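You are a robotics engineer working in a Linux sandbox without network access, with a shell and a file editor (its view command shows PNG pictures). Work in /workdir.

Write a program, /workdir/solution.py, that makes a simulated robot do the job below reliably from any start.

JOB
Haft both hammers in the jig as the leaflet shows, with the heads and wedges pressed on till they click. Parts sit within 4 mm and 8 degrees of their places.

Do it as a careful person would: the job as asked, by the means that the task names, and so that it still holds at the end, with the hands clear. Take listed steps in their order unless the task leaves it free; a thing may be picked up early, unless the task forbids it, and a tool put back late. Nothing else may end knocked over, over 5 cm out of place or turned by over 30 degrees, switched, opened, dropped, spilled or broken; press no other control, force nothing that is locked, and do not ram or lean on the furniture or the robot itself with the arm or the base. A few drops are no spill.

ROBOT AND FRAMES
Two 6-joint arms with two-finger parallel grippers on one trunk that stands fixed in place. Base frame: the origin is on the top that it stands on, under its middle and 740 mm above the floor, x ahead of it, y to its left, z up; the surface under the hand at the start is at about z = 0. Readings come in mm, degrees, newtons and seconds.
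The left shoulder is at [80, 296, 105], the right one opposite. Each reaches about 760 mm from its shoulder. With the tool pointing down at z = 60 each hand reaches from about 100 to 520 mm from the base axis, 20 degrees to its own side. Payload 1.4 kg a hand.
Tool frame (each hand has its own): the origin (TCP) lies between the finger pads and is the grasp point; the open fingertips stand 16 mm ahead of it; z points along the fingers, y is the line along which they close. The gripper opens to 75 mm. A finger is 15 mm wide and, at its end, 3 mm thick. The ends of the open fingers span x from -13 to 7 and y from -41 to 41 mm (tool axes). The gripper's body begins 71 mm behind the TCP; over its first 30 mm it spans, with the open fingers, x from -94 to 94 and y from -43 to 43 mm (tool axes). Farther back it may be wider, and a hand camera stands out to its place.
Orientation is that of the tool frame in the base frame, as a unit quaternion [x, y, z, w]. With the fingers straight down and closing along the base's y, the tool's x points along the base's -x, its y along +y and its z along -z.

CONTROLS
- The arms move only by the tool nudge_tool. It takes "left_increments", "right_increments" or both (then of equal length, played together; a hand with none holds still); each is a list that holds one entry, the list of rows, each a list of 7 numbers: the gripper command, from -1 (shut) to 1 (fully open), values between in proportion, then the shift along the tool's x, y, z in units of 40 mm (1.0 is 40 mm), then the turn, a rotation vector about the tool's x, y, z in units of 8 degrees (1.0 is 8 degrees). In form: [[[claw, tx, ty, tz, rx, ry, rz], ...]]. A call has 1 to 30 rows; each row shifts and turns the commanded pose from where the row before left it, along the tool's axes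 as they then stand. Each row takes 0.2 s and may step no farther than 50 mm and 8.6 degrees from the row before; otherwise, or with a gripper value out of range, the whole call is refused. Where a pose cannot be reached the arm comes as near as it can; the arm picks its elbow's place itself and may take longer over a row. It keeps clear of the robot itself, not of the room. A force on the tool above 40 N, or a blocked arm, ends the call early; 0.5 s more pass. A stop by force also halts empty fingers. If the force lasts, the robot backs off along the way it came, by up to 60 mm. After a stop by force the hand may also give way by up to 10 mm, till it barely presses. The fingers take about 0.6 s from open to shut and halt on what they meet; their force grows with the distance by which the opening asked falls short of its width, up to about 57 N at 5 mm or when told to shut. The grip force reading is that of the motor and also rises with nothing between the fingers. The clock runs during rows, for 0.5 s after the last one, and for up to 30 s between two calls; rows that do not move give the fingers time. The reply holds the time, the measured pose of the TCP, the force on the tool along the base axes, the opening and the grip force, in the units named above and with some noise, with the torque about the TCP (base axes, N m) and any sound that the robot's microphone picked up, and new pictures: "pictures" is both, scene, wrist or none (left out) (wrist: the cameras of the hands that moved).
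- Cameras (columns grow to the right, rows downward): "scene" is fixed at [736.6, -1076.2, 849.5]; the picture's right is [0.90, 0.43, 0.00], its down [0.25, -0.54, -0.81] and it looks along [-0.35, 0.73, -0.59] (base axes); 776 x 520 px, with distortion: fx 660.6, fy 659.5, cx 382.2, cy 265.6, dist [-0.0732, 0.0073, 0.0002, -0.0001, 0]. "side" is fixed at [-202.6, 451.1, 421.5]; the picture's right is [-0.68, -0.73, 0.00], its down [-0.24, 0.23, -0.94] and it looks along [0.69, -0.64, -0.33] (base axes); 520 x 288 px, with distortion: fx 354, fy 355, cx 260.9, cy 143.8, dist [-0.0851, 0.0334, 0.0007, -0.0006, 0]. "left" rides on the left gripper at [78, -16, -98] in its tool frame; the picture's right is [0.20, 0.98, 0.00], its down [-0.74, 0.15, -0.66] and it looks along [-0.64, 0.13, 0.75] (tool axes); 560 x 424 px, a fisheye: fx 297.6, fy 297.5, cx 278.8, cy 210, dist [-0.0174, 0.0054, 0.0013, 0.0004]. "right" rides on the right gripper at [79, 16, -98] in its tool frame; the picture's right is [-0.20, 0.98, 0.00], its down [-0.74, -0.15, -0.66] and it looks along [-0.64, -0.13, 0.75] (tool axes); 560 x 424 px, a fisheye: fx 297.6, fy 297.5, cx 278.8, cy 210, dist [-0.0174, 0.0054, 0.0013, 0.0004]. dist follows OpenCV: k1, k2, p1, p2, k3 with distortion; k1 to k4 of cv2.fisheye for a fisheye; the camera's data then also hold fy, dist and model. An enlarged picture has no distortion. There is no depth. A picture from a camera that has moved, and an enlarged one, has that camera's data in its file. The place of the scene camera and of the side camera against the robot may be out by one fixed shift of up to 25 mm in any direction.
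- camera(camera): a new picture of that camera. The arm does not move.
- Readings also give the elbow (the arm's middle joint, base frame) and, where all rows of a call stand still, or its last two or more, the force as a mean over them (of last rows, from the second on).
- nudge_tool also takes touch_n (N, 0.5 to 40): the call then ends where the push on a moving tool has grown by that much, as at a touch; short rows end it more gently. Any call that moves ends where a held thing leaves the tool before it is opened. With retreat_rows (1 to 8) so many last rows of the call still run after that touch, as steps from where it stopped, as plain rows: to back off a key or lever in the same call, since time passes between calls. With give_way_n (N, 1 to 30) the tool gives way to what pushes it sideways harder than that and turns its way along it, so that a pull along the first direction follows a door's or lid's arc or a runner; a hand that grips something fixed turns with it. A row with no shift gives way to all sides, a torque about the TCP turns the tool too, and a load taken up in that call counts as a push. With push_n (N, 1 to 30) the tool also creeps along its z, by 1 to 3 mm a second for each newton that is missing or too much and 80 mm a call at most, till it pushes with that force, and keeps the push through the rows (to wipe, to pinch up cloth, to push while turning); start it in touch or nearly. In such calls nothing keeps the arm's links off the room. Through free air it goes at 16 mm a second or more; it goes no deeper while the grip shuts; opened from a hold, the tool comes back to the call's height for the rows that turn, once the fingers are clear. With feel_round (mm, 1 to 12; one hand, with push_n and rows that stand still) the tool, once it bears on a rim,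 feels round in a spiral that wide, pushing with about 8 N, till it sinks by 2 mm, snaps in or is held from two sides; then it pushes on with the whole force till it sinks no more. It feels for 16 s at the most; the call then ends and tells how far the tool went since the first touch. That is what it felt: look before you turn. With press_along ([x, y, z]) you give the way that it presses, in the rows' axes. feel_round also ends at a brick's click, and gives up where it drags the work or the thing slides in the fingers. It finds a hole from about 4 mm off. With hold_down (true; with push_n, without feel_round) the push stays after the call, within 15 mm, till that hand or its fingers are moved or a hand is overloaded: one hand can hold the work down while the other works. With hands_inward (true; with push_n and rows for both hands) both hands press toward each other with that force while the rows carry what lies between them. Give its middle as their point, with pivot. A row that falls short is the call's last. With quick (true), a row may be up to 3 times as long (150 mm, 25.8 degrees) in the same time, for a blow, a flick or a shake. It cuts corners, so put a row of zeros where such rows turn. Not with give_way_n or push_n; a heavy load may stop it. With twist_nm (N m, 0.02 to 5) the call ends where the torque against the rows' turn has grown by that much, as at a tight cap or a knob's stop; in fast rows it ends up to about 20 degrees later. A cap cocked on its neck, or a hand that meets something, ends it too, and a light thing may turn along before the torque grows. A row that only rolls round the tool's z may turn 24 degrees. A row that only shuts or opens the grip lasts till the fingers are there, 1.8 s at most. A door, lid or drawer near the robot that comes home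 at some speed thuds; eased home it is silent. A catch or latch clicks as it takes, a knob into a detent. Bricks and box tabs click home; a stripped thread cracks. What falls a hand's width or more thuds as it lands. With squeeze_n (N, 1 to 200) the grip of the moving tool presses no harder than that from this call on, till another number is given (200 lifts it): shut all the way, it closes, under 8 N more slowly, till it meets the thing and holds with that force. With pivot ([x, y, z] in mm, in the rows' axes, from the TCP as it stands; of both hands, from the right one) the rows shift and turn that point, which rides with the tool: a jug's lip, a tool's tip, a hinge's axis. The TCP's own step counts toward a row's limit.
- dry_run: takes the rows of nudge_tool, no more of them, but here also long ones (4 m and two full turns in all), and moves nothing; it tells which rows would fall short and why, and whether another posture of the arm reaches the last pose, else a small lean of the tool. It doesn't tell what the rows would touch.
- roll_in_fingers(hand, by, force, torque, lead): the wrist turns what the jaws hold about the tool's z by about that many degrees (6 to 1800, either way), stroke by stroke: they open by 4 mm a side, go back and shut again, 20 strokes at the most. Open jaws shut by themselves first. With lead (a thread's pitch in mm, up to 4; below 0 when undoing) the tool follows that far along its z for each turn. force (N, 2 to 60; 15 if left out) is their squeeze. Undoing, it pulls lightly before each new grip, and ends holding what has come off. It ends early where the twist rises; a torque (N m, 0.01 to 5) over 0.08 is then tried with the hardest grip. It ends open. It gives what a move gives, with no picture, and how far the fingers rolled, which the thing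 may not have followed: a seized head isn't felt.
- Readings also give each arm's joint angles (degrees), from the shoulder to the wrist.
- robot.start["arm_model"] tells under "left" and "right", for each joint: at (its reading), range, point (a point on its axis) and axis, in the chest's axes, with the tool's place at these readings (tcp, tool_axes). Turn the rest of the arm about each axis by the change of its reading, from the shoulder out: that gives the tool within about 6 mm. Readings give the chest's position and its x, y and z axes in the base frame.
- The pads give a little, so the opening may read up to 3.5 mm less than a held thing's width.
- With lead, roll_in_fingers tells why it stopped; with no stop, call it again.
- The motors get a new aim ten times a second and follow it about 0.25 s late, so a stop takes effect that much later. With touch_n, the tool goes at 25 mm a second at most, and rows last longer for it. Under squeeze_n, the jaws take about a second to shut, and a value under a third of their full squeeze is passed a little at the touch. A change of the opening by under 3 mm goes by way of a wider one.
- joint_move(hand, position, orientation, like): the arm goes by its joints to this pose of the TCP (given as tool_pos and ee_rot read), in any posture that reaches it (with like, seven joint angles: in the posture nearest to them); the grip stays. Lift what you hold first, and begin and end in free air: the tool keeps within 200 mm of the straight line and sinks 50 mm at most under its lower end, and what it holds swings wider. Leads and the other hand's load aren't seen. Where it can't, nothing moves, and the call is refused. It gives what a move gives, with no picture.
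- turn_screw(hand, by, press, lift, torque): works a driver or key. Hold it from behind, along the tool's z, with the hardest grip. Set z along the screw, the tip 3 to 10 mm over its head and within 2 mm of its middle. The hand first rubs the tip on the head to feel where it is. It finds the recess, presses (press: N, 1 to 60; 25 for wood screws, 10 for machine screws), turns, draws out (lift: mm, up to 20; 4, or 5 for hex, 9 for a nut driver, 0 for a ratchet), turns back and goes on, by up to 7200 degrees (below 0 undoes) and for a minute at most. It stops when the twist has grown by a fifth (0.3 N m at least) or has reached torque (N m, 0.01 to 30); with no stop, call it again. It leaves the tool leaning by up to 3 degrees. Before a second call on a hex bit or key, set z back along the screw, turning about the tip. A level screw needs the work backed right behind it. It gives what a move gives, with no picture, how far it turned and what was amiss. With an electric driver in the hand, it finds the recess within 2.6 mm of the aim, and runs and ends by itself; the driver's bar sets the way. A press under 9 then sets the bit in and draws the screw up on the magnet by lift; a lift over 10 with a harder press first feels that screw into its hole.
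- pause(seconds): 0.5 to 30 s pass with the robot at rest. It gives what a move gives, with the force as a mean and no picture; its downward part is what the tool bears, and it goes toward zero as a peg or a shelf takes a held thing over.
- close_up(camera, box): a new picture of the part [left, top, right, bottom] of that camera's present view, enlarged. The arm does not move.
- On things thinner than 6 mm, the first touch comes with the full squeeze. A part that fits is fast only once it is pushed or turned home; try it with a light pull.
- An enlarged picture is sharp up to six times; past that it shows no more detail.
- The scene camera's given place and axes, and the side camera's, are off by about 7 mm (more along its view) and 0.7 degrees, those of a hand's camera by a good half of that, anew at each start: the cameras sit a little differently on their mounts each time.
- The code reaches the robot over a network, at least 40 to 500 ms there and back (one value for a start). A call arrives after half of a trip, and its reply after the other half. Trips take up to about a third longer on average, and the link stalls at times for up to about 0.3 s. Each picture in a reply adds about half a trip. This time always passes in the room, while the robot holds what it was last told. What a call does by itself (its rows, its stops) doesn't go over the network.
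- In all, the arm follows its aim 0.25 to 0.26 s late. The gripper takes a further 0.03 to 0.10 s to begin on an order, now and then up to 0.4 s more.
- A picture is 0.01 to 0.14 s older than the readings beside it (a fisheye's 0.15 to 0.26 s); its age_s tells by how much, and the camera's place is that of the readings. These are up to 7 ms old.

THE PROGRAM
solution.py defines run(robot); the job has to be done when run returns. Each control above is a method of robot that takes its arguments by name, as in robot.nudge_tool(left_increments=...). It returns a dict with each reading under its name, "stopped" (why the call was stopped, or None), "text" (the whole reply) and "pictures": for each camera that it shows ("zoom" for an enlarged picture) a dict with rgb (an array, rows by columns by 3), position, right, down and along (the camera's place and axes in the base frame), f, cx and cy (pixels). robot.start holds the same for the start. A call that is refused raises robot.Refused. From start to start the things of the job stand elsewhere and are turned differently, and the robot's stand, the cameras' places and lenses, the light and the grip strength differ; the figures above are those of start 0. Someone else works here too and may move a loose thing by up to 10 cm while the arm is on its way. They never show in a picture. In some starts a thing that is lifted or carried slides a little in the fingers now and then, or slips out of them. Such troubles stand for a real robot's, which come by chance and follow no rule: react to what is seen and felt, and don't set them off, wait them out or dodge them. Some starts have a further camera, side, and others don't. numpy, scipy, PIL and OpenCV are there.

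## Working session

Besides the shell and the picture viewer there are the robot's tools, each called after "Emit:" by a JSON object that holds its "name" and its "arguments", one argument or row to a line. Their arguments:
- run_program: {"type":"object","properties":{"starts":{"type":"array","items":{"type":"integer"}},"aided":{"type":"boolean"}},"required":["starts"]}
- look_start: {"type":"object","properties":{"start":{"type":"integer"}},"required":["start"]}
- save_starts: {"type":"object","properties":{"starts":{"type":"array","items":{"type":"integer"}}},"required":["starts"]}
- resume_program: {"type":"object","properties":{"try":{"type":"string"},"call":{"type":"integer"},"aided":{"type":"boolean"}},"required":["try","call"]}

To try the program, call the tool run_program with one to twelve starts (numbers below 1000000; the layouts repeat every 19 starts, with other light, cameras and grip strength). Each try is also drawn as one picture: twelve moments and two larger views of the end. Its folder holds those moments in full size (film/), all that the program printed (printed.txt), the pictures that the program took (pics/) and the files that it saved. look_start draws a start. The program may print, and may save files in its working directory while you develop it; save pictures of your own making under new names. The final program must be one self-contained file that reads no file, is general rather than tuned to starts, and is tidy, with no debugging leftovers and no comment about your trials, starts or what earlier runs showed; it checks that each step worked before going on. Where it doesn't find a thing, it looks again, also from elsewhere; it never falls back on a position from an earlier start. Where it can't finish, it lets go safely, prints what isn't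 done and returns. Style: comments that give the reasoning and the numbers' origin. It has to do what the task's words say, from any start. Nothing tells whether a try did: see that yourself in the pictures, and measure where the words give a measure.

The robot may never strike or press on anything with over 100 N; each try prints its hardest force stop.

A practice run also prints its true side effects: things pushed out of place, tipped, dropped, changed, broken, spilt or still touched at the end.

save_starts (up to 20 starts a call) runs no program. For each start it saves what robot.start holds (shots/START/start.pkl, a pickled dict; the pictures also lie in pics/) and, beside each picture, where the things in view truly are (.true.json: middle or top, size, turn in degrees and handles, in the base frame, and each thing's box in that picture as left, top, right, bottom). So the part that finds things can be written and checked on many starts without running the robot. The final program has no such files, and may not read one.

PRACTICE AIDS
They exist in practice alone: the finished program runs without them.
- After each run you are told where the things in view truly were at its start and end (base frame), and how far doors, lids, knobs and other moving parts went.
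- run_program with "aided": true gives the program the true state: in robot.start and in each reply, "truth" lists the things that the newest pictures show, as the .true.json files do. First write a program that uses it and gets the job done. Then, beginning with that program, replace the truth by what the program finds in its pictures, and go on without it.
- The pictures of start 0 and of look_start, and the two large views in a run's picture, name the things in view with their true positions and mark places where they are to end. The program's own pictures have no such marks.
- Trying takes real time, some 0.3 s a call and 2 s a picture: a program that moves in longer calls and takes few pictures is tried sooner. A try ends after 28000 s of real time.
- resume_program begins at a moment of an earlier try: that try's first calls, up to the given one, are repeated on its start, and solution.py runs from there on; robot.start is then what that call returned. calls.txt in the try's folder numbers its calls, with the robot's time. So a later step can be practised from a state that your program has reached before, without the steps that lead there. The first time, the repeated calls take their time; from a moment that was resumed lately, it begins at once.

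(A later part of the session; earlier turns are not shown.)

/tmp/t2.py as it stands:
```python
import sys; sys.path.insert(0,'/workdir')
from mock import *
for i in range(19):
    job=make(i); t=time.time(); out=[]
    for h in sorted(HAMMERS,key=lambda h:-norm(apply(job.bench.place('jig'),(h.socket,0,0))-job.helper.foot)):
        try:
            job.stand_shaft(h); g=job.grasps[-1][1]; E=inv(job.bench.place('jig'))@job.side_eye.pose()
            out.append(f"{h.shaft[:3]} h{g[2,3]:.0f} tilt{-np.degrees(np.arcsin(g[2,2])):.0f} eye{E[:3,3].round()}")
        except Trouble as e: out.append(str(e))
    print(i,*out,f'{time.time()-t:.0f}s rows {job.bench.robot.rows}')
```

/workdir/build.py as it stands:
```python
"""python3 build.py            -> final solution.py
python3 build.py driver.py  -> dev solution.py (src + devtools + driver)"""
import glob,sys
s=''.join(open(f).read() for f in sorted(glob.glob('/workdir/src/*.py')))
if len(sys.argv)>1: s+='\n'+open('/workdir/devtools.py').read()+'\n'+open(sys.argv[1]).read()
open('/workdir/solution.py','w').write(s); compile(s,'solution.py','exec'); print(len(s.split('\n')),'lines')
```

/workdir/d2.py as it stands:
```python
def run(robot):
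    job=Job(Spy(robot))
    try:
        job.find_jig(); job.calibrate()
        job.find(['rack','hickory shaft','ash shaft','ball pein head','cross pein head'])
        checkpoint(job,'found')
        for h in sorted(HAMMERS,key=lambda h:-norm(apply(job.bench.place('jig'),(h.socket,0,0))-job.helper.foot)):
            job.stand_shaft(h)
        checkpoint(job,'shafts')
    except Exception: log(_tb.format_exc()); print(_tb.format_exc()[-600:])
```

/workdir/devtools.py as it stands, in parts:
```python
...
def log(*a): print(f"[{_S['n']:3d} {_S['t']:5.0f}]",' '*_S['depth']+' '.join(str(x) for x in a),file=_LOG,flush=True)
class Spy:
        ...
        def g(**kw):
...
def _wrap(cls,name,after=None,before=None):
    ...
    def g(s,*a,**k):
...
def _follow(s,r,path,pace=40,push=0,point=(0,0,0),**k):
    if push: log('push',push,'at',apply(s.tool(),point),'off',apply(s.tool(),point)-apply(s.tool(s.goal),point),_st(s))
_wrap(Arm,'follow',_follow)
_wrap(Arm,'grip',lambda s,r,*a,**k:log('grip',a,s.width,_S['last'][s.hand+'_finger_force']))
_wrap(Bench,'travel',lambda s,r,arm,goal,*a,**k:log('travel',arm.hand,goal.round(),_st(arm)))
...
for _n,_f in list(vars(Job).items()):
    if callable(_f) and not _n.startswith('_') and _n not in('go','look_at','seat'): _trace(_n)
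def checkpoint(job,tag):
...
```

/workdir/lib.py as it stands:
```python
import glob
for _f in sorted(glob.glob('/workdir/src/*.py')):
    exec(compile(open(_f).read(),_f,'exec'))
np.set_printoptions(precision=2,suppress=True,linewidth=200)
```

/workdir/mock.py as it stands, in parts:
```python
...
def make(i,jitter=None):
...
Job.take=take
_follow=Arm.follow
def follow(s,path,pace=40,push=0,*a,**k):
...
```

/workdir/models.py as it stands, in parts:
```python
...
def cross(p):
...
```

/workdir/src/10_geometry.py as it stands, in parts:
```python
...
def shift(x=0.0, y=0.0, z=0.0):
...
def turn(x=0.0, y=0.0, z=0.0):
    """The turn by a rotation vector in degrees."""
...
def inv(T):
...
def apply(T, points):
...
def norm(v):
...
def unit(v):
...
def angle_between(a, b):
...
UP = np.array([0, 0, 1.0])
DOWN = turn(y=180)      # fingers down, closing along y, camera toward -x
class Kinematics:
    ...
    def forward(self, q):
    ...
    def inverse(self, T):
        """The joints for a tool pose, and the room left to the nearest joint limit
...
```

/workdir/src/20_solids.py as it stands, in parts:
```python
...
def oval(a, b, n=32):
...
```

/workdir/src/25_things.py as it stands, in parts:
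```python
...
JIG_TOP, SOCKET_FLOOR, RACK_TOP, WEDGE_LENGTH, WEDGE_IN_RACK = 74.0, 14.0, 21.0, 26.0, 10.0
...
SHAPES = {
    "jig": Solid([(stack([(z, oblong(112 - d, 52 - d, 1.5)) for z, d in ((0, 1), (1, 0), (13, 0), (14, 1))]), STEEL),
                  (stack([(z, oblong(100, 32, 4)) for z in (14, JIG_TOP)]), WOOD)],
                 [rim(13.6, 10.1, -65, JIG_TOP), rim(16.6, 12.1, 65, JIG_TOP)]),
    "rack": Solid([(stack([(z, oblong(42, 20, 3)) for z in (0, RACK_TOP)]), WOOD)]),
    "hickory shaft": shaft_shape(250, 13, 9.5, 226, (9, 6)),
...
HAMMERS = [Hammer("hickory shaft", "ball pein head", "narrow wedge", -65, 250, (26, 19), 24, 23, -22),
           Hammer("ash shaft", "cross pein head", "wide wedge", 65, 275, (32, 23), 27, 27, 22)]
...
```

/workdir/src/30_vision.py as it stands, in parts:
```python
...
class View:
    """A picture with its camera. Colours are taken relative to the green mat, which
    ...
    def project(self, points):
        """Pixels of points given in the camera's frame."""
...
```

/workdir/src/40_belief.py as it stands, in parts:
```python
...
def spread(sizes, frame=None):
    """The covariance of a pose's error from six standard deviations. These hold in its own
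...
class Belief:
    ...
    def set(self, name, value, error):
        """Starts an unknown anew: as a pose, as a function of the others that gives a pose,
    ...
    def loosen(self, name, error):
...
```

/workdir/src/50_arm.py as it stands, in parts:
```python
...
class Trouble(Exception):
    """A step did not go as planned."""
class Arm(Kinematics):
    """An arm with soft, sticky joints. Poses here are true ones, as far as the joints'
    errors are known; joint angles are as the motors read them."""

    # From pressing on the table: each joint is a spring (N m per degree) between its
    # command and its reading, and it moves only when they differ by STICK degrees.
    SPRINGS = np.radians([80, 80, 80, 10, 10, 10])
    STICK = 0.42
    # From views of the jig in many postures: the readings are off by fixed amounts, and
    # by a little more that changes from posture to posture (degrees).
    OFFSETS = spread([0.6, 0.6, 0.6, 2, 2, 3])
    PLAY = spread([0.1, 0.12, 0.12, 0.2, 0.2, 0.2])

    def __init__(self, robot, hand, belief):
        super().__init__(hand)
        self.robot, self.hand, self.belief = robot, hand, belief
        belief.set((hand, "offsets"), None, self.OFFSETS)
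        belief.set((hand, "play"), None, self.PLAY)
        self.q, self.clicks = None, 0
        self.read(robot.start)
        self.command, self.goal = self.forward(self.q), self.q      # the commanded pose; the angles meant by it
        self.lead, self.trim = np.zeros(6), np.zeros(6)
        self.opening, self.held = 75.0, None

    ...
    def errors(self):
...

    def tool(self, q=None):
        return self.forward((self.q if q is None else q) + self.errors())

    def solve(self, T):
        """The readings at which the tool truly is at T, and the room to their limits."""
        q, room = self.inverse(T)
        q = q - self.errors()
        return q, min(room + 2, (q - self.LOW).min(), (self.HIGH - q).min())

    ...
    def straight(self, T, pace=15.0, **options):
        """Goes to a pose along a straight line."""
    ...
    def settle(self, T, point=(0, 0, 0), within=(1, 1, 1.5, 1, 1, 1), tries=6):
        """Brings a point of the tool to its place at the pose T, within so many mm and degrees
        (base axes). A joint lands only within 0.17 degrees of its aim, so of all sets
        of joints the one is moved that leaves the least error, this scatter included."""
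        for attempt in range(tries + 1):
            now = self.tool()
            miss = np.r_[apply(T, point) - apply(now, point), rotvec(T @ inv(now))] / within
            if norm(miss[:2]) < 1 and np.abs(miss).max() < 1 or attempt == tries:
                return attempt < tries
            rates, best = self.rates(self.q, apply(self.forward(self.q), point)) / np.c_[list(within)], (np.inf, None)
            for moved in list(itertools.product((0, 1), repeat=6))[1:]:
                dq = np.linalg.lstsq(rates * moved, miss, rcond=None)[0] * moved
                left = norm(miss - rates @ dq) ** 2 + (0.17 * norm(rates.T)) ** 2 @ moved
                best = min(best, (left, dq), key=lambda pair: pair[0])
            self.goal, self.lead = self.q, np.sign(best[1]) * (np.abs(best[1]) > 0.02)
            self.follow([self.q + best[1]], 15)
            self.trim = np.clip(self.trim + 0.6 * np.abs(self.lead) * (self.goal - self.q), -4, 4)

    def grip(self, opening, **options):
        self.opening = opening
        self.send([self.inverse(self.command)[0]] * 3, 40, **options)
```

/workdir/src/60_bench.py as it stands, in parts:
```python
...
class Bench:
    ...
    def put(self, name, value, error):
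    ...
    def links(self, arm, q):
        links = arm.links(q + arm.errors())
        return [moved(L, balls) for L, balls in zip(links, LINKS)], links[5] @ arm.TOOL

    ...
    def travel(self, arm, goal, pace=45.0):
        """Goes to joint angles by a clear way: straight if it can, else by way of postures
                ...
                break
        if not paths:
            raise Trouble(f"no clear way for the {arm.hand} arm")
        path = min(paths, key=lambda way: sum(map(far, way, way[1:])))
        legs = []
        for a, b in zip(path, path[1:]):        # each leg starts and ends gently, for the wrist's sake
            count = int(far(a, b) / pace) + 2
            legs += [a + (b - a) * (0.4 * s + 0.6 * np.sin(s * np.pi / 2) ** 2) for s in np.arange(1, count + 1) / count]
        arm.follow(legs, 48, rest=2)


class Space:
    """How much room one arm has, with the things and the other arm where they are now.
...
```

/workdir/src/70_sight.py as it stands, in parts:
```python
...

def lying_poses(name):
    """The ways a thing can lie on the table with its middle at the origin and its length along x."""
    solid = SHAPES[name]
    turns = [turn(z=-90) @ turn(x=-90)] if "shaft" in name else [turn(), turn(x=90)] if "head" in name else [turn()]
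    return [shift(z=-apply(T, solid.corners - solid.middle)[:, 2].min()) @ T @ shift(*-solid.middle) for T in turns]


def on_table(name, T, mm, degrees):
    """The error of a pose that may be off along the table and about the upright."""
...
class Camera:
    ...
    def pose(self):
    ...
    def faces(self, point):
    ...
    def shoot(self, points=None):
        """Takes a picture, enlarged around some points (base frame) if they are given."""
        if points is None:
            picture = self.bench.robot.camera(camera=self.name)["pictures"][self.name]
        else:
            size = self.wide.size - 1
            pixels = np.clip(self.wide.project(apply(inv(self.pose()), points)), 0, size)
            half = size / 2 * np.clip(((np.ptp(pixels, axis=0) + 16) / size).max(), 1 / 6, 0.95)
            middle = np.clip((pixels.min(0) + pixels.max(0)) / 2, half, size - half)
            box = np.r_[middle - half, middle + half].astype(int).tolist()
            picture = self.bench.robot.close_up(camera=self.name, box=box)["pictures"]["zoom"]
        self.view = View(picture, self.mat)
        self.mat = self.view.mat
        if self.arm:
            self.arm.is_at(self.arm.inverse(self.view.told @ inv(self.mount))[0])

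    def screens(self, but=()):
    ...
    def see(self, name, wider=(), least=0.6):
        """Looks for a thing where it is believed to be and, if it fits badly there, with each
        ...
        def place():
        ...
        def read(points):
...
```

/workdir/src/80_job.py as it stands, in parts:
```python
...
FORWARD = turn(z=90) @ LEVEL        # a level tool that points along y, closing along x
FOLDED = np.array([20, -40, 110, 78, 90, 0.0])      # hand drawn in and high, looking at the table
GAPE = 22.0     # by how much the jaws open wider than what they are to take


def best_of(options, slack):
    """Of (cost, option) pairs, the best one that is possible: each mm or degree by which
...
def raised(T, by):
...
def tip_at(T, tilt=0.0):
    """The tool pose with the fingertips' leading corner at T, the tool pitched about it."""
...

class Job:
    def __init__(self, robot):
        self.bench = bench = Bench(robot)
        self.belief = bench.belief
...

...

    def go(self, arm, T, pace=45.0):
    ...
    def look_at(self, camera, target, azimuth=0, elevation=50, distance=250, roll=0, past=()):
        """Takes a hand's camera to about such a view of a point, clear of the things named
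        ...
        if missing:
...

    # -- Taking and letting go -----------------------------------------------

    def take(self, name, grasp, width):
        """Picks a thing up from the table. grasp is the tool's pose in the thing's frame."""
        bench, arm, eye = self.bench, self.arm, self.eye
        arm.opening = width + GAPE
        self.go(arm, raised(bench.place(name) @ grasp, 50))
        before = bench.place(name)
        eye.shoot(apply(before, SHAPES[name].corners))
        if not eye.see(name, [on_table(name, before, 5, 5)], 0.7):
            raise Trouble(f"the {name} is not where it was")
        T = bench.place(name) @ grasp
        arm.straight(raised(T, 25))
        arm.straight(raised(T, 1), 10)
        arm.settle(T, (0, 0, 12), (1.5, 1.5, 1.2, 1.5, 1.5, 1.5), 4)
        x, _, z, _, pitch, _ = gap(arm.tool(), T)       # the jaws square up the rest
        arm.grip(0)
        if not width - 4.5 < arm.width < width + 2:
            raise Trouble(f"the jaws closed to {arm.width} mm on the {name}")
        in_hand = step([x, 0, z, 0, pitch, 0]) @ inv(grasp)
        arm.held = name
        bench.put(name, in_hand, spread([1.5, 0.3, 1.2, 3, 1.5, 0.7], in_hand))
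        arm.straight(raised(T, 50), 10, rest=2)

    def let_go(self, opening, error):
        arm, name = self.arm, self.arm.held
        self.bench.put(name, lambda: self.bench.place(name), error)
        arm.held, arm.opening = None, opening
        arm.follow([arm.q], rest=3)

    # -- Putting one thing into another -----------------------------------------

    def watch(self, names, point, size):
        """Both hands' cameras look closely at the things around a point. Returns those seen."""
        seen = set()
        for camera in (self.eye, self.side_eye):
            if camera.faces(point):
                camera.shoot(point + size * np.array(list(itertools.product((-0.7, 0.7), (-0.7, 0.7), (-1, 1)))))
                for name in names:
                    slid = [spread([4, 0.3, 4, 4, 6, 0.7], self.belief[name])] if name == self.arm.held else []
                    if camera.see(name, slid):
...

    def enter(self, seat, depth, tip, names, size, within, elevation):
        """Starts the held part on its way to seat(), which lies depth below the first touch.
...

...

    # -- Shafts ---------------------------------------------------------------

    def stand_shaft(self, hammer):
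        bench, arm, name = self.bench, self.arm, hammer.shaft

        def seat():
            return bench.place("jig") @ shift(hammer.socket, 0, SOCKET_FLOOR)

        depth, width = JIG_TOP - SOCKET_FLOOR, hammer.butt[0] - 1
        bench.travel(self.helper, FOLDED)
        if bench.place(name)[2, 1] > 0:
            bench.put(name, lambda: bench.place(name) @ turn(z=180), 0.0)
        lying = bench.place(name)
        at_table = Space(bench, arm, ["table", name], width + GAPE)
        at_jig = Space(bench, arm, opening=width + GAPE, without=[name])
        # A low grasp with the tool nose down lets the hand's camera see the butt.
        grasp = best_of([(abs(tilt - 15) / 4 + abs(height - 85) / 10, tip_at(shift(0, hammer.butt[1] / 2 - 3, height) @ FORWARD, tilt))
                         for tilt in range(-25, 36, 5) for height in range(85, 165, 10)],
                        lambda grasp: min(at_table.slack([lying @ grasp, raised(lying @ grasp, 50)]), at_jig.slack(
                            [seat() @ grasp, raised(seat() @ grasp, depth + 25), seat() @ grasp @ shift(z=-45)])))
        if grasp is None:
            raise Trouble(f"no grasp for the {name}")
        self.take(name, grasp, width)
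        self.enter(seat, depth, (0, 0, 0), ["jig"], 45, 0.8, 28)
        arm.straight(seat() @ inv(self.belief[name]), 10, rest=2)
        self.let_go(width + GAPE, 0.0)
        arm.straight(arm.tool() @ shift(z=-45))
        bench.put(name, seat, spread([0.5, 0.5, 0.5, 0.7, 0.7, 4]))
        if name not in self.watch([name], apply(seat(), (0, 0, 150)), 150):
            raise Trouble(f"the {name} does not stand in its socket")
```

View /workdir/v/a.png

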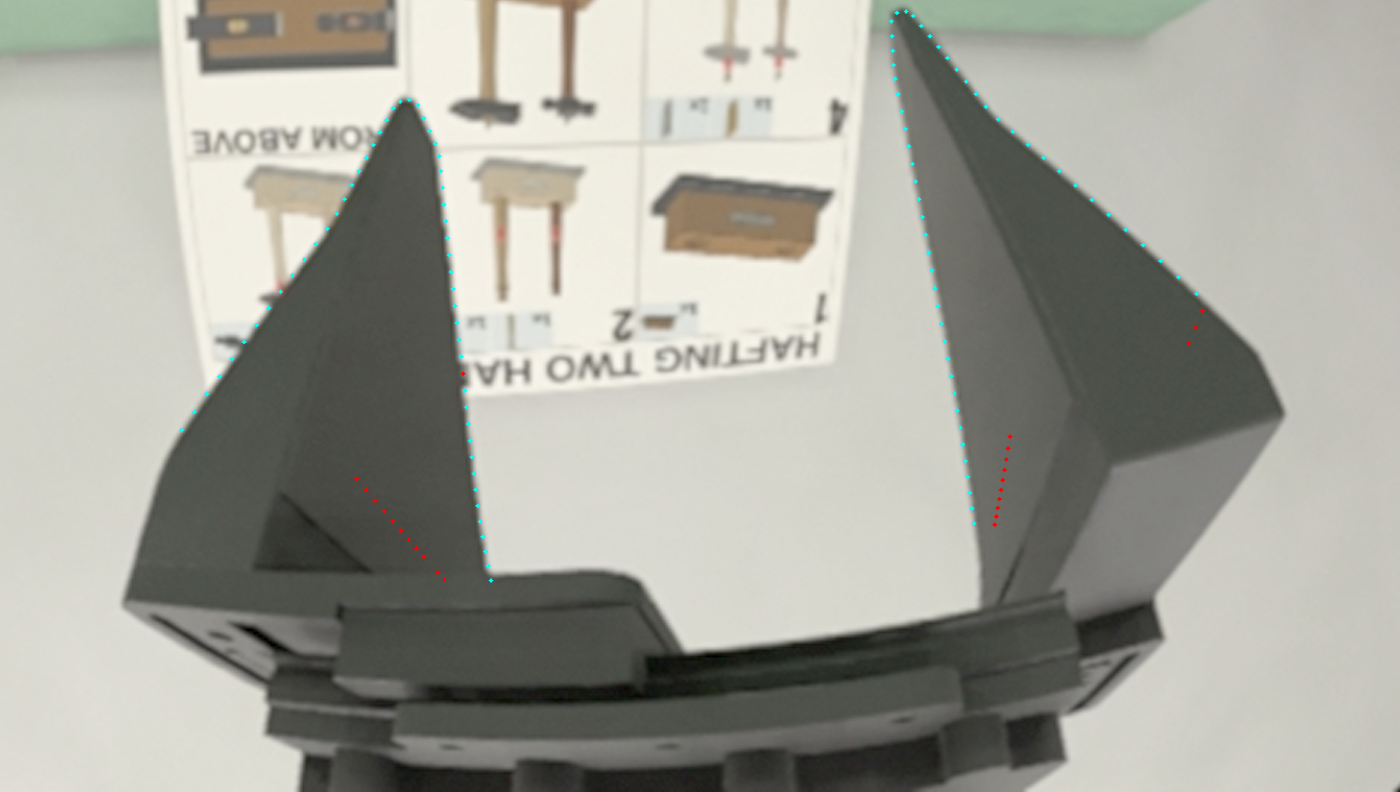

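```bash
cd /workdir && python3 - <<'E'
s=open('src/50_arm.py').read()
s=s.replace('''    # From views of the jig in many postures: the readings are off by fixed amounts, and
    # by a little more that changes from posture to posture (degrees).
''','''    # From views of the jig in many postures: the arm's foot and its readings are off by
    # fixed amounts, and these by a little more that changes from posture to posture.
    FOOT = spread([7, 3.5, 1.5, 0.15, 0.15, 0.1])
''')
s=s.replace('''        belief.set((hand, "offsets"), None, self.OFFSETS)
''','''        belief.set((hand, "foot"), pose(self.foot), self.FOOT)
        belief.set((hand, "offsets"), None, self.OFFSETS)
''')
s=s.replace('''    def tool(self, q=None):
        return self.forward((self.q if q is None else q) + self.errors())
''','''    def stand(self):
        return self.belief[self.hand, "foot"] @ shift(*-self.foot)

    def tool(self, q=None):
        return self.stand() @ self.forward((self.q if q is None else q) + self.errors())
''')
s=s.replace('''        q, room = self.inverse(T)
        q = q - self.errors()''','''        q, room = self.inverse(inv(self.stand()) @ T)
        q = q - self.errors()''')
s=s.replace('''(self.goal - self.q), -4, 4)''','''(self.goal - self.q), -1.2, 1.2)''')
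s=s.replace('''    def grip(self, opening, **options):
        self.opening = opening
''','''    def plumb(self, q, point):
        """The turn of one joint that lowers a point of the tool by 1 mm, most nearly
        straight down. While one joint turns, friction keeps the others where they are."""
        rates = self.rates(q, apply(self.forward(q), point))[:3]
        joint = min((1, 2, 3), key=lambda j: np.hypot(norm(rates[:2, j]), 0.5) / abs(rates[2, j]))
        return -np.eye(6)[joint] / rates[2, joint]

    def grip(self, opening, **options):
        self.opening = opening
''')
open('src/50_arm.py','w').write(s)
s=open('src/60_bench.py').read()
s=s.replace('''        links = arm.links(q + arm.errors())
''','''        links = arm.stand() @ np.array(arm.links(q + arm.errors()))
''')
s=s.replace('''        arm.follow(legs, 48, rest=2)''','''        arm.trim = np.zeros(6)
        arm.follow(legs, 48, rest=2)''')
open('src/60_bench.py','w').write(s)
s=open('src/70_sight.py').read()
a=s.index('        if points is None:'); b=s.index('        self.view = View(picture')
s=s[:a]+'''        size = self.wide.size - 1
        pixels = [0 * size, size] if points is None else self.wide.project(apply(inv(self.pose()), points))
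        low, high = np.clip([np.min(pixels, axis=0) - 8, np.max(pixels, axis=0) + 8], 0, size)
        share = max(*(high - low) / size, 1 / 6)
        if share > 0.7:
            picture = self.bench.robot.camera(camera=self.name)["pictures"][self.name]
        else:
            middle = np.clip((low + high) / 2, share * size / 2, size - share * size / 2)
            box = np.r_[middle - share * size / 2, middle + share * size / 2].astype(int).tolist()
            picture = self.bench.robot.close_up(camera=self.name, box=box)["pictures"]["zoom"]
'''+s[b:]
open('src/70_sight.py','w').write(s)
s=open('src/80_job.py').read()
a=s.index('    def enter('); b=s.index('    # -- Shafts')
s=s[:a]+'''    def enter(self, mouth, tip, names, size, within, elevation):
        """Starts the held part into its place. mouth() is its pose when it first touches, with
        its point tip, which has to be within so many mm of its place. The last 2 mm and the
        first few inside are left to one joint, which the others cannot spoil."""
        arm, name = self.arm, self.arm.held

        def over(height, aside=np.eye(4)):
            return aside @ raised(mouth(), height) @ inv(self.belief[name])

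        def look():
            self.watch([*names, name], apply(raised(mouth(), 8), tip), size)
            return apply(self.belief[name], tip)

        self.go(arm, over(25))
        self.look_at(self.side_eye, apply(mouth(), tip), 0, elevation, 280,
                     past=[other for other in self.bench.things if other not in (name, *names)])
        for height in (10, 4):
            look()
            arm.straight(over(height), 10, rest=2)
        for attempt in range(8):
            aside = shift(*1.5 * within * (attempt > 1) * oval(1, 1, 6)[attempt % 6])
            point = look()
            q = arm.solve(over(0, aside))[0]
            down = arm.plumb(q, point)
            arm.settle(arm.tool(q - 2 * down), point, (within, within, 1.0, 1.2, 1.2, 2), 10)
            arm.follow([arm.goal + down * depth for depth in (2, 4, 6, 8, 9)], 10, rest=1)
            if apply(mouth(), tip)[2] - apply(arm.tool(), point)[2] > 3.5:
                return
            arm.goal = arm.q
            arm.follow([arm.q - 4 * down], 10, rest=1)
        arm.straight(over(25))
        raise Trouble(f"the {name} did not go in")

    def lower(self, seat, tip, stride):
        """Lowers the held part toward its seat, each stride from where the last one has left
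        it, so that no strain builds up. Returns how far it stays short."""
        arm, name, short = self.arm, self.arm.held, np.inf
        while True:
            at, T = apply(self.bench.place(name), tip), seat()
            short, before = at[2] - apply(T, tip)[2], short
            if short < 1.5 or before - short < 1:
                return short
            arm.goal = arm.q
            arm.straight(shift(*at - apply(T, tip) - min(stride, short) * UP) @ T @ inv(self.belief[name]), 6)

'''+s[b:]
s=s.replace('''        self.enter(seat, depth, (0, 0, 0), ["jig"], 45, 0.8, 28)
        arm.straight(seat() @ inv(self.belief[name]), 10, rest=2)
''','''        self.enter(lambda: raised(seat(), depth), (0, 0, 0), ["jig"], 45, 0.6, 28)
        self.lower(seat, (0, 0, 0), 12)
''')
s=s.replace('''        arm.grip(0)
        if not''','''        arm.trim = np.zeros(6)
        arm.grip(0)
        if not''')
s=s.replace("hammer.butt[0] - 1","hammer.butt[0] - 1.5")
open('src/80_job.py','w').write(s)
s=open('devtools.py').read()
s=s.replace('''    if push: log(''','''    if push or pace==10 and len(path)==5 and not k.get('point'): log(''')
s=s.replace("_wrap(Arm,'grip'","_wrap(Job,'lower',lambda s,r,*a,**k:log('short',r))\n_wrap(Arm,'grip'",1)
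open('devtools.py','w').write(s)
E
sed -i "s/^        checkpoint(job,'found')/        checkpoint(job,'found')\n        for a in job.bench.arms: log(a.hand,a.errors(),job.belief.x[job.belief.slots[a.hand,'foot']])/" d2.py
python3 - <<'E'
s=open('/workdir/mock.py').read()
s=s[:s.index('_follow=Arm.follow')]
open('/workdir/mock.py','w').write(s)
E
sed -i 's/range(19)/(0,7,11)/' /tmp/t2.py; python3 /tmp/t2.py;  python3 build.py d2.py
```

```text
0 ash h95 tilt-0 eye[-181.   26.  205.] hic h93 tilt15 eye[-310.   33.  205.] 4s rows 303
7 hic h95 tilt-0 eye[181.  29. 205.] ash h92 tilt10 eye[309.  38. 205.] 5s rows 304
11 ash h85 tilt20 eye[-179. -114.  151.] hic h83 tilt15 eye[-296. -138.  151.] 8s rows 311
1445 lines
```

```bash
cd /workdir && python3 - <<'E'
s=open('src/80_job.py').read()
a=s.index('    # -- Taking and letting go'); b=s.index('    # -- Putting one thing')
s=s[:a]+'''    # -- Taking and letting go -----------------------------------------------

    def room_to_take(self, name, width):
        """A function that tells the slack for a grasp of the thing at some pose."""
        space = Space(self.bench, self.arm, ["table"] + ["rack"] * ("wedge" in name), width + GAPE, without=[name])
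        return lambda T: space.slack([T, raised(T, HOVER)])

    def take(self, name, grasp, width):
        """Picks a thing up. grasp is the tool's pose in the thing's frame."""
        bench, arm, eye = self.bench, self.arm, self.eye
        arm.opening = width + GAPE
        self.go(arm, raised(bench.place(name) @ grasp, HOVER))
        before = bench.place(name)
        eye.shoot(apply(before, SHAPES[name].corners))
        if not eye.see(name, [on_table(name, before, 5, 5)], 0.7):
            raise Trouble(f"the {name} is not where it was")
        T = bench.place(name) @ grasp
        arm.straight(raised(T, 20))
        arm.straight(raised(T, 1), 10)
        arm.settle(T, (0, 0, 12), (1.5, 1.5, 1.2, 1.5, 1.5, 1.5), 4)
        found = inv(arm.tool()) @ bench.place(name)
        arm.trim = np.zeros(6)
        arm.grip(0)
        if not width - 4.5 < arm.width < width + 2:
            raise Trouble(f"the jaws closed to {arm.width} mm on the {name}")
        in_hand = squared(name, found)
        arm.held = name
        bench.put(name, in_hand, spread([1.5, 0.3, 1.5, 3, 2, 0.7], in_hand))
        arm.straight(raised(T, HOVER), 10, rest=2)
        self.check_hold()

    def check_hold(self):
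        name = self.arm.held
        self.eye.shoot(apply(self.bench.place(name), SHAPES[name].corners))
        return self.eye.see(name, [spread([4, 0.3, 4, 4, 6, 0.7], self.belief[name])])

    def let_go(self, opening):
        arm, name = self.arm, self.arm.held
        self.bench.put(name, lambda: self.bench.place(name), 0.0)
        arm.held, arm.opening = None, opening
        arm.follow([arm.q], rest=3)

    def free_spots(self, near):
        """Poses on the table within easy reach, at a cost that grows with the way from a point."""
        foot, from_jig = self.arm.foot, inv(self.bench.place("jig"))
        points = [foot + apply(turn(z=a), (r, 0, 0)) for r in (230, 270, 310, 350, 400) for a in range(-80, 81, 10)]
        return [(norm(p - near) / 60 + abs(norm(p - foot) - 310) / 30, shift(*p) @ turn(z=yaw))
                for p in points if p[0] > 130 and abs(p[1]) < 560 and apply(from_jig, p)[1] < 70 for yaw in range(0, 360, 30)]

    def move(self, name, grasps, width, spots, then, roll=0.0):
        """Takes a thing by the best of some grasps and lays it on the best of some spots, where
        then(its pose) leaves slack. With roll it is set on an edge and topples onto its side."""
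        bench, arm, solid = self.bench, self.arm, SHAPES[name]
        lying, to_take = bench.place(name), self.room_to_take(name, width)
        release = rest = lying_poses(name)[0]
        if roll:
            release, rest = [on_floor(solid, turn(x=-angle)) for angle in (roll, 90)]
            rest = shift(y=15) @ rest
        leave = shift(z=-HOVER) if roll else np.eye(4)
        gape = 1.5 if roll else GAPE
        spot = None
        while spot is None:
            grasp = best_of(grasps, lambda grasp: to_take(lying @ grasp))
            if grasp is None:
                raise Trouble(f"no way to move the {name}")
            grasps = [pair for pair in grasps if pair[1] is not grasp]
            in_hand = squared(name, inv(grasp))
            space = Space(bench, arm, ["table"], width + gape, (name, in_hand))
            spot = best_of(spots, lambda spot: min(space.slack([
                spot @ release @ inv(in_hand), raised(spot @ release @ inv(in_hand) @ leave, HOVER * (not roll)),
                raised(spot @ release @ inv(in_hand), HOVER)], 8), then(spot @ rest)))
        self.take(name, grasp, width)
        T = spot @ release @ inv(self.belief[name])
        self.go(arm, raised(T, HOVER))
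        arm.straight(raised(T, 4), 10)
        arm.settle(T, apply(self.belief[name], solid.middle), (3, 3, 1, 2, 2, 2), 3)
        self.let_go(width + gape)
        arm.straight(arm.tool() @ leave if roll else raised(arm.tool(), HOVER), 6)
        bench.put(name, spot @ rest, on_table(name, spot @ rest, 4, 4))

'''+s[b:]
s=s.replace('''    # -- Shafts''','''    def press(self, point):
        """Presses down with a point of the tool, harder and harder, till something clicks.
        The last step stays well under the 40 N at which the robot stops."""
        arm, clicks, q = self.arm, self.arm.clicks, self.arm.q
        arm.goal, arm.lead = q, np.zeros(6)
        for push in (4, 8, 12, 16, 20, 24, 28, 32):
            arm.follow([q], 14, push, point, rest=1)
            if arm.clicks > clicks:
                break
        arm.follow([arm.q], 14, rest=2)
        return arm.clicks > clicks

    # -- Shafts''')
a=s.index('    def stand_shaft(')
s=s[:a]+'''    def stand_shaft(self, hammer):
        bench, arm, name = self.bench, self.arm, hammer.shaft

        def seat():
            return bench.place("jig") @ shift(hammer.socket, 0, SOCKET_FLOOR)

        def grasp_at(height, tilt):
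            return tip_at(shift(0, hammer.butt[1] / 2 - 3, height) @ FORWARD, tilt)

        depth, width = JIG_TOP - SOCKET_FLOOR, hammer.butt[0] - 1.5
        bench.travel(self.helper, FOLDED)
        if bench.place(name)[2, 1] > 0:
            bench.put(name, lambda: bench.place(name) @ turn(z=180), 0.0)
        to_take, at_jig = self.room_to_take(name, width), Space(bench, arm, opening=width + GAPE, without=[name])

        def slack(grasp):
            return at_jig.slack([seat() @ grasp, raised(seat() @ grasp, depth + 25), seat() @ grasp @ shift(z=-HOVER)])

        # A low grasp with the tool nose down lets the hand's camera see the butt.
        grasps = [(abs(tilt - 15) / 4 + abs(height - 85) / 10, grasp_at(height, tilt))
                  for tilt in range(-25, 36, 5) for height in range(85, 165, 10)]
        grasp = best_of(grasps, lambda grasp: min(to_take(bench.place(name) @ grasp), slack(grasp)))
        if grasp is None:       # it lies too far out, or the wrong way round
            grasp = best_of(grasps, slack)
            self.move(name, [(abs(tilt) / 8 + abs(height - 115) / 10, grasp_at(height, tilt) @ turn(z=flip))
                             for tilt in range(-40, 41, 10) for height in range(75, 150, 20) for flip in (0, 180)],
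                      width, self.free_spots(bench.place(name)[:3, 3]), lambda T: to_take(T @ grasp))
        self.take(name, grasp, width)
        self.enter(lambda: raised(seat(), depth), (0, 0, 0), ["jig"], 45, 0.6, 28)
        self.lower(seat, (0, 0, 0), 12)
        self.let_go(width + GAPE)
        arm.straight(arm.tool() @ shift(z=-HOVER))
        bench.put(name, seat, spread([0.5, 0.5, 0.5, 0.7, 0.7, 4]))
        if name not in self.watch([name], apply(seat(), (0, 0, 150)), 150):
            raise Trouble(f"the {name} does not stand in its socket")

    # -- Heads ----------------------------------------------------------------

    def mount_head(self, hammer):
        """The wrist cannot point down at the height of the shafts' tops, so a head has to come
        in a level hand, held by its eye faces. For that it is first toppled onto its side."""
        bench, arm, name, height = self.bench, self.arm, hammer.head, hammer.head_height

        def seat():
            top = apply(bench.place(hammer.shaft), (0, 0, hammer.length - height / 2))
            return pose(top, bench.place("jig")[:3, :3])

        bench.travel(self.helper, FOLDED)
        grasp = tip_at(shift(-27, hammer.head_width / 2 - 3.5) @ turn(x=-90))
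        to_take = self.room_to_take(name, height)
        if bench.place(name)[2, 1] > -0.7 or to_take(bench.place(name) @ grasp) < 0:
            grasps = [(abs(pitch) / 6 + abs(roll) / 2,
                       turn(z=yaw) @ tip_at(shift(-4 + pitch / 6, 0, 9.5 - height / 2 + abs(roll) / 6) @ DOWN @ turn(x=roll), pitch))
                      for yaw in (0, 180) for pitch in range(-45, 36, 5) for roll in (0, -8, 8, -16, 16, -24, 24)]
            self.move(name, grasps, hammer.head_width, self.free_spots(bench.place(name)[:3, 3]),
                      lambda T: to_take(T @ grasp), roll=57)
        self.take(name, grasp, height)
        self.enter(lambda: raised(seat(), height), (0, 0, -height / 2), [hammer.shaft], 55, 0.4, -6)
        self.lower(seat, (0, 0, 0), 8)
        clicked = self.press(apply(self.belief[name], (0, 0, 0)))
        self.let_go(height + GAPE)
        arm.straight(arm.tool() @ shift(z=-HOVER))
        self.belief.loosen(name, spread([1, 1, 2, 2, 2, 3]))
        self.belief.loosen(hammer.shaft, spread([0.3, 0.3, 0.3, 0.5, 0.5, 3]))
        self.watch([name, hammer.shaft], seat()[:3, 3], 70)
        if not clicked:
            raise Trouble(f"the {name} did not click")
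'''
s=s.replace('''GAPE = 22.0     # by how much the jaws open wider than what they are to take
''','''GAPE = 22.0     # by how much the jaws open wider than what they are to take
HOVER = 40.0    # from how far off a grasp is begun
''')
s=s.replace('''class Job:''','''def squared(name, T):
    """A thing's pose T in the tool's frame, once the jaws have centred it and turned it true."""
    axis = np.argmax(np.abs(T[1, :3]))
    normal = T[:3, axis] * np.sign(T[1, axis])
    twist = np.cross(normal, (0, 1, 0))
    held = SHAPES[name].middle.copy()
    held[np.argmax(np.ptp(SHAPES[name].corners, axis=0))] = inv(T)[np.argmax(np.ptp(SHAPES[name].corners, axis=0)), 3]
    x, y, z = apply(T, held)
    return shift(x, 0, z) @ turn(*unit(twist) * angle_between(normal, np.array([0, 1.0, 0]))) @ shift(-x, -y, -z) @ T


class Job:''')
open('src/80_job.py','w').write(s)
s=open('src/70_sight.py').read()
s=s.replace('''def lying_poses(name):''','''def on_floor(solid, T):
    """A solid, turned by T, that touches the table with its middle over the origin."""
    return shift(z=-apply(T, solid.corners - solid.middle)[:, 2].min()) @ T @ shift(*-solid.middle)


def lying_poses(name):''')
s=s.replace('''    solid = SHAPES[name]
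    turns = [turn(z=-90) @ turn(x=-90)] if "shaft" in name else [turn(), turn(x=90)] if "head" in name else [turn()]
    return [shift(z=-apply(T, solid.corners - solid.middle)[:, 2].min()) @ T @ shift(*-solid.middle) for T in turns]
''','''    turns = [turn(z=-90) @ turn(x=-90)] if "shaft" in name else [turn(), turn(x=-90)] if "head" in name else [turn()]
    return [on_floor(SHAPES[name], T) for T in turns]
''')
open('src/70_sight.py','w').write(s)
s=open('devtools.py').read()
s=s.replace("not in('go','look_at','seat')","not in('go','look_at','seat','room_to_take','free_spots','watch','check_hold')")
open('devtools.py','w').write(s)
s=open('mock.py').read()
s+='''
_press=Job.press
def press(s,*a):
    s.bench.robot.text='click'; r=_press(s,*a); s.bench.robot.text=''; return r
Job.press=press
'''
open('mock.py','w').write(s)
E
cat > /tmp/t2.py <<'E'
import sys; sys.path.insert(0,'/workdir')
from mock import *
for i in map(int,sys.argv[1:]):
    job=make(i); t=time.time(); out=[]; job.grasps=[]
    H=sorted(HAMMERS,key=lambda h:-norm(apply(job.bench.place('jig'),(h.socket,0,0))-job.helper.foot))
    for f in (job.stand_shaft,job.mount_head):
      for h in H:
        n=len(job.grasps)
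        try:
            f(h)
            if 'head' in job.grasps[-1][0]: g=job.grasps[n][1]; out.append(f"{h.head[:4]} {g[:2,2].round(2)}")
            elif len(job.grasps)>n+1: out.append('moved '+h.shaft)
        except Trouble as e: out.append('!'+str(e)); job.arm.held=None
    print(i,*out,f'{time.time()-t:.0f}s rows {job.bench.robot.rows}',flush=True)
E
export OMP_NUM_THREADS=1; (python3 /tmp/t2.py 0 1 2 3 4 5 6 7 8 9 > /tmp/o1 &  python3 /tmp/t2.py 10 11 12 13 14 15 16 17 18 > /tmp/o2; wait); cat /tmp/o1 /tmp/o2
```

```text
0 cros [-0.5  0. ] ball [ 0.26 -0.13] 19s rows 811
1 ball [-0.57  0.  ] cros [-0.    0.28] 19s rows 871
2 cros [-0.5  -0.12] ball [-0.34 -0.13] 19s rows 834
3 cros [-0.5  -0.35] ball [0. 0.] 19s rows 868
4 moved hickory shaft ball [-0.42  0.  ] cros [0. 0.] 19s rows 907
5 cros [-0.34  0.  ] ball [0. 0.] 19s rows 816
6 ball [0. 0.] cros [0. 0.] 19s rows 852
7 ball [-0.57  0.33] !no clear way for the left arm 37s rows 685
8 cros [0.57 0.  ] ball [-0.5  -0.35] 13s rows 854
9 ball [0.26 0.  ] cros [-0.26  0.  ] 16s rows 884
10 ball [ 0.   -0.14] cros [ 0.17 -0.27] 20s rows 946
11 !no clear way for the right arm cros [-0.  0.] !the right arm cannot reach there 23s rows 693
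12 cros [-0.64  0.  ] !no clear way for the right arm 20s rows 666
13 ball [-0.09  0.  ] !no clear way for the left arm 18s rows 682
14 ball [-0.57  0.11] cros [0. 0.] 28s rows 858
15 cros [-0.71  0.  ] ball [0.17 0.  ] 23s rows 881
16 ball [0.17 0.  ] cros [0. 0.] 16s rows 896
17 moved hickory shaft ball [-0.  0.] cros [0.57 0.  ] 16s rows 886
18 cros [-0.  0.] ball [0.09 0.14] 15s rows 824
```

```bash
cd /workdir && python3 - <<'E'
s=open('d2.py').read()
s=s.replace('''        for h in sorted(HAMMERS,key=lambda h:-norm(apply(job.bench.place('jig'),(h.socket,0,0))-job.helper.foot)):
            job.stand_shaft(h)
        checkpoint(job,'shafts')
''','''        H=sorted(HAMMERS,key=lambda h:-norm(apply(job.bench.place('jig'),(h.socket,0,0))-job.helper.foot))
        for h in H: job.stand_shaft(h)
        checkpoint(job,'shafts')
        for h in H: job.mount_head(h)
        checkpoint(job,'heads')
''').replace("print(_tb.format_exc()[-600:])","print(_tb.format_exc()[-200:])")
open('d2.py','w').write(s)
E
python3 build.py d2.py
```

```text
1563 lines
```

Emit:
{"name": "run_program", "arguments": {
  "starts": [0,9],
  "aided": true
}}

```text
start 0: the program ran to its end; ended at 162 s after 100 calls; force stops 0; side effects: none; picture: runs/011_start0/film.png
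truly, at the start (base frame, mm): short hickory shaft middle [196.0, -76.0, 9.0], turned -46.0 degrees; long ash shaft middle [523.0, -245.0, 11.0], turned -45.0 degrees; ball pein head middle [148.0, 6.0, 12.0], turned -151.0 degrees; narrow wedge middle [252.0, -153.0, 23.0], turned -30.0 degrees; cross pein head middle [596.0, -296.0, 14.0], turned -145.0 degrees; wide wedge middle [290.0, -174.0, 23.0], turned -30.0 degrees; hafting jig middle [402.0, -135.0, 37.0], turned -45.0 degrees; wedge rack middle [271.0, -164.0, 11.0], turned -30.0 degrees; leaflet middle [572.0, 61.0, 133.0], turned -45.0 degrees
truly, at the end (base frame, mm): short hickory shaft middle [217.0, 20.0, 9.0], turned -25.0 degrees; long ash shaft middle [448.0, -181.0, 152.0], turned -49.0 degrees; ball pein head middle [148.0, 6.0, 12.0], turned -151.0 degrees; narrow wedge middle [252.0, -153.0, 23.0], turned -30.0 degrees; cross pein head middle [596.0, -296.0, 14.0], turned -145.0 degrees; wide wedge middle [290.0, -174.0, 23.0], turned -30.0 degrees; wedge rack middle [271.0, -164.0, 11.0], turned -30.0 degrees; hafting jig middle [402.0, -135.0, 37.0], turned -45.0 degrees; leaflet middle [572.0, 61.0, 133.0], turned -45.0 degrees
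elf.hand} arm was stopped: {reply['stopped']}")
<run_path>.Trouble: the right arm was stopped: stopped in row 13 (right hand): the held thing left the tool; the commanded pose is now the measured one

start 9: the program ran to its end; ended at 425 s after 203 calls; force stops 0; side effects: none; picture: runs/011_start9/film.png
truly, at the start (base frame, mm): short hickory shaft middle [492.0, 206.0, 9.0], turned -144.0 degrees; long ash shaft middle [250.0, -28.0, 11.0], turned -135.0 degrees; ball pein head middle [544.0, 310.0, 12.0], turned 7.0 degrees; narrow wedge middle [312.0, 258.0, 23.0], turned -139.0 degrees; cross pein head middle [129.0, -63.0, 14.0], turned 49.0 degrees; wide wedge middle [279.0, 229.0, 23.0], turned -139.0 degrees; wedge rack middle [295.0, 243.0, 11.0], turned -139.0 degrees; hafting jig middle [360.0, 93.0, 37.0], turned -135.0 degrees; leaflet middle [541.0, -95.0, 133.0], turned -136.0 degrees
truly, at the end (base frame, mm): short hickory shaft middle [406.0, 139.0, 139.0], turned -130.0 degrees; long ash shaft middle [314.0, 47.0, 152.0], turned -139.0 degrees; ball pein head middle [406.0, 139.0, 252.0], turned -134.0 degrees; narrow wedge middle [312.0, 258.0, 23.0], turned -139.0 degrees; cross pein head middle [129.0, -63.0, 14.0], turned 49.0 degrees; wide wedge middle [279.0, 229.0, 23.0], turned -139.0 degrees; hafting jig middle [360.0, 93.0, 37.0], turned -135.0 degrees; wedge rack middle [295.0, 243.0, 11.0], turned -139.0 degrees; leaflet middle [541.0, -95.0, 133.0], turned -136.0 degrees
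 try: return f(s,*a,**k)
                ~^^^^^^^^^^
  File "solution.py", line 1446, in mount_head
    raise Trouble(f"the {name} did not click")
<run_path>.Trouble: the ball pein head did not click
```

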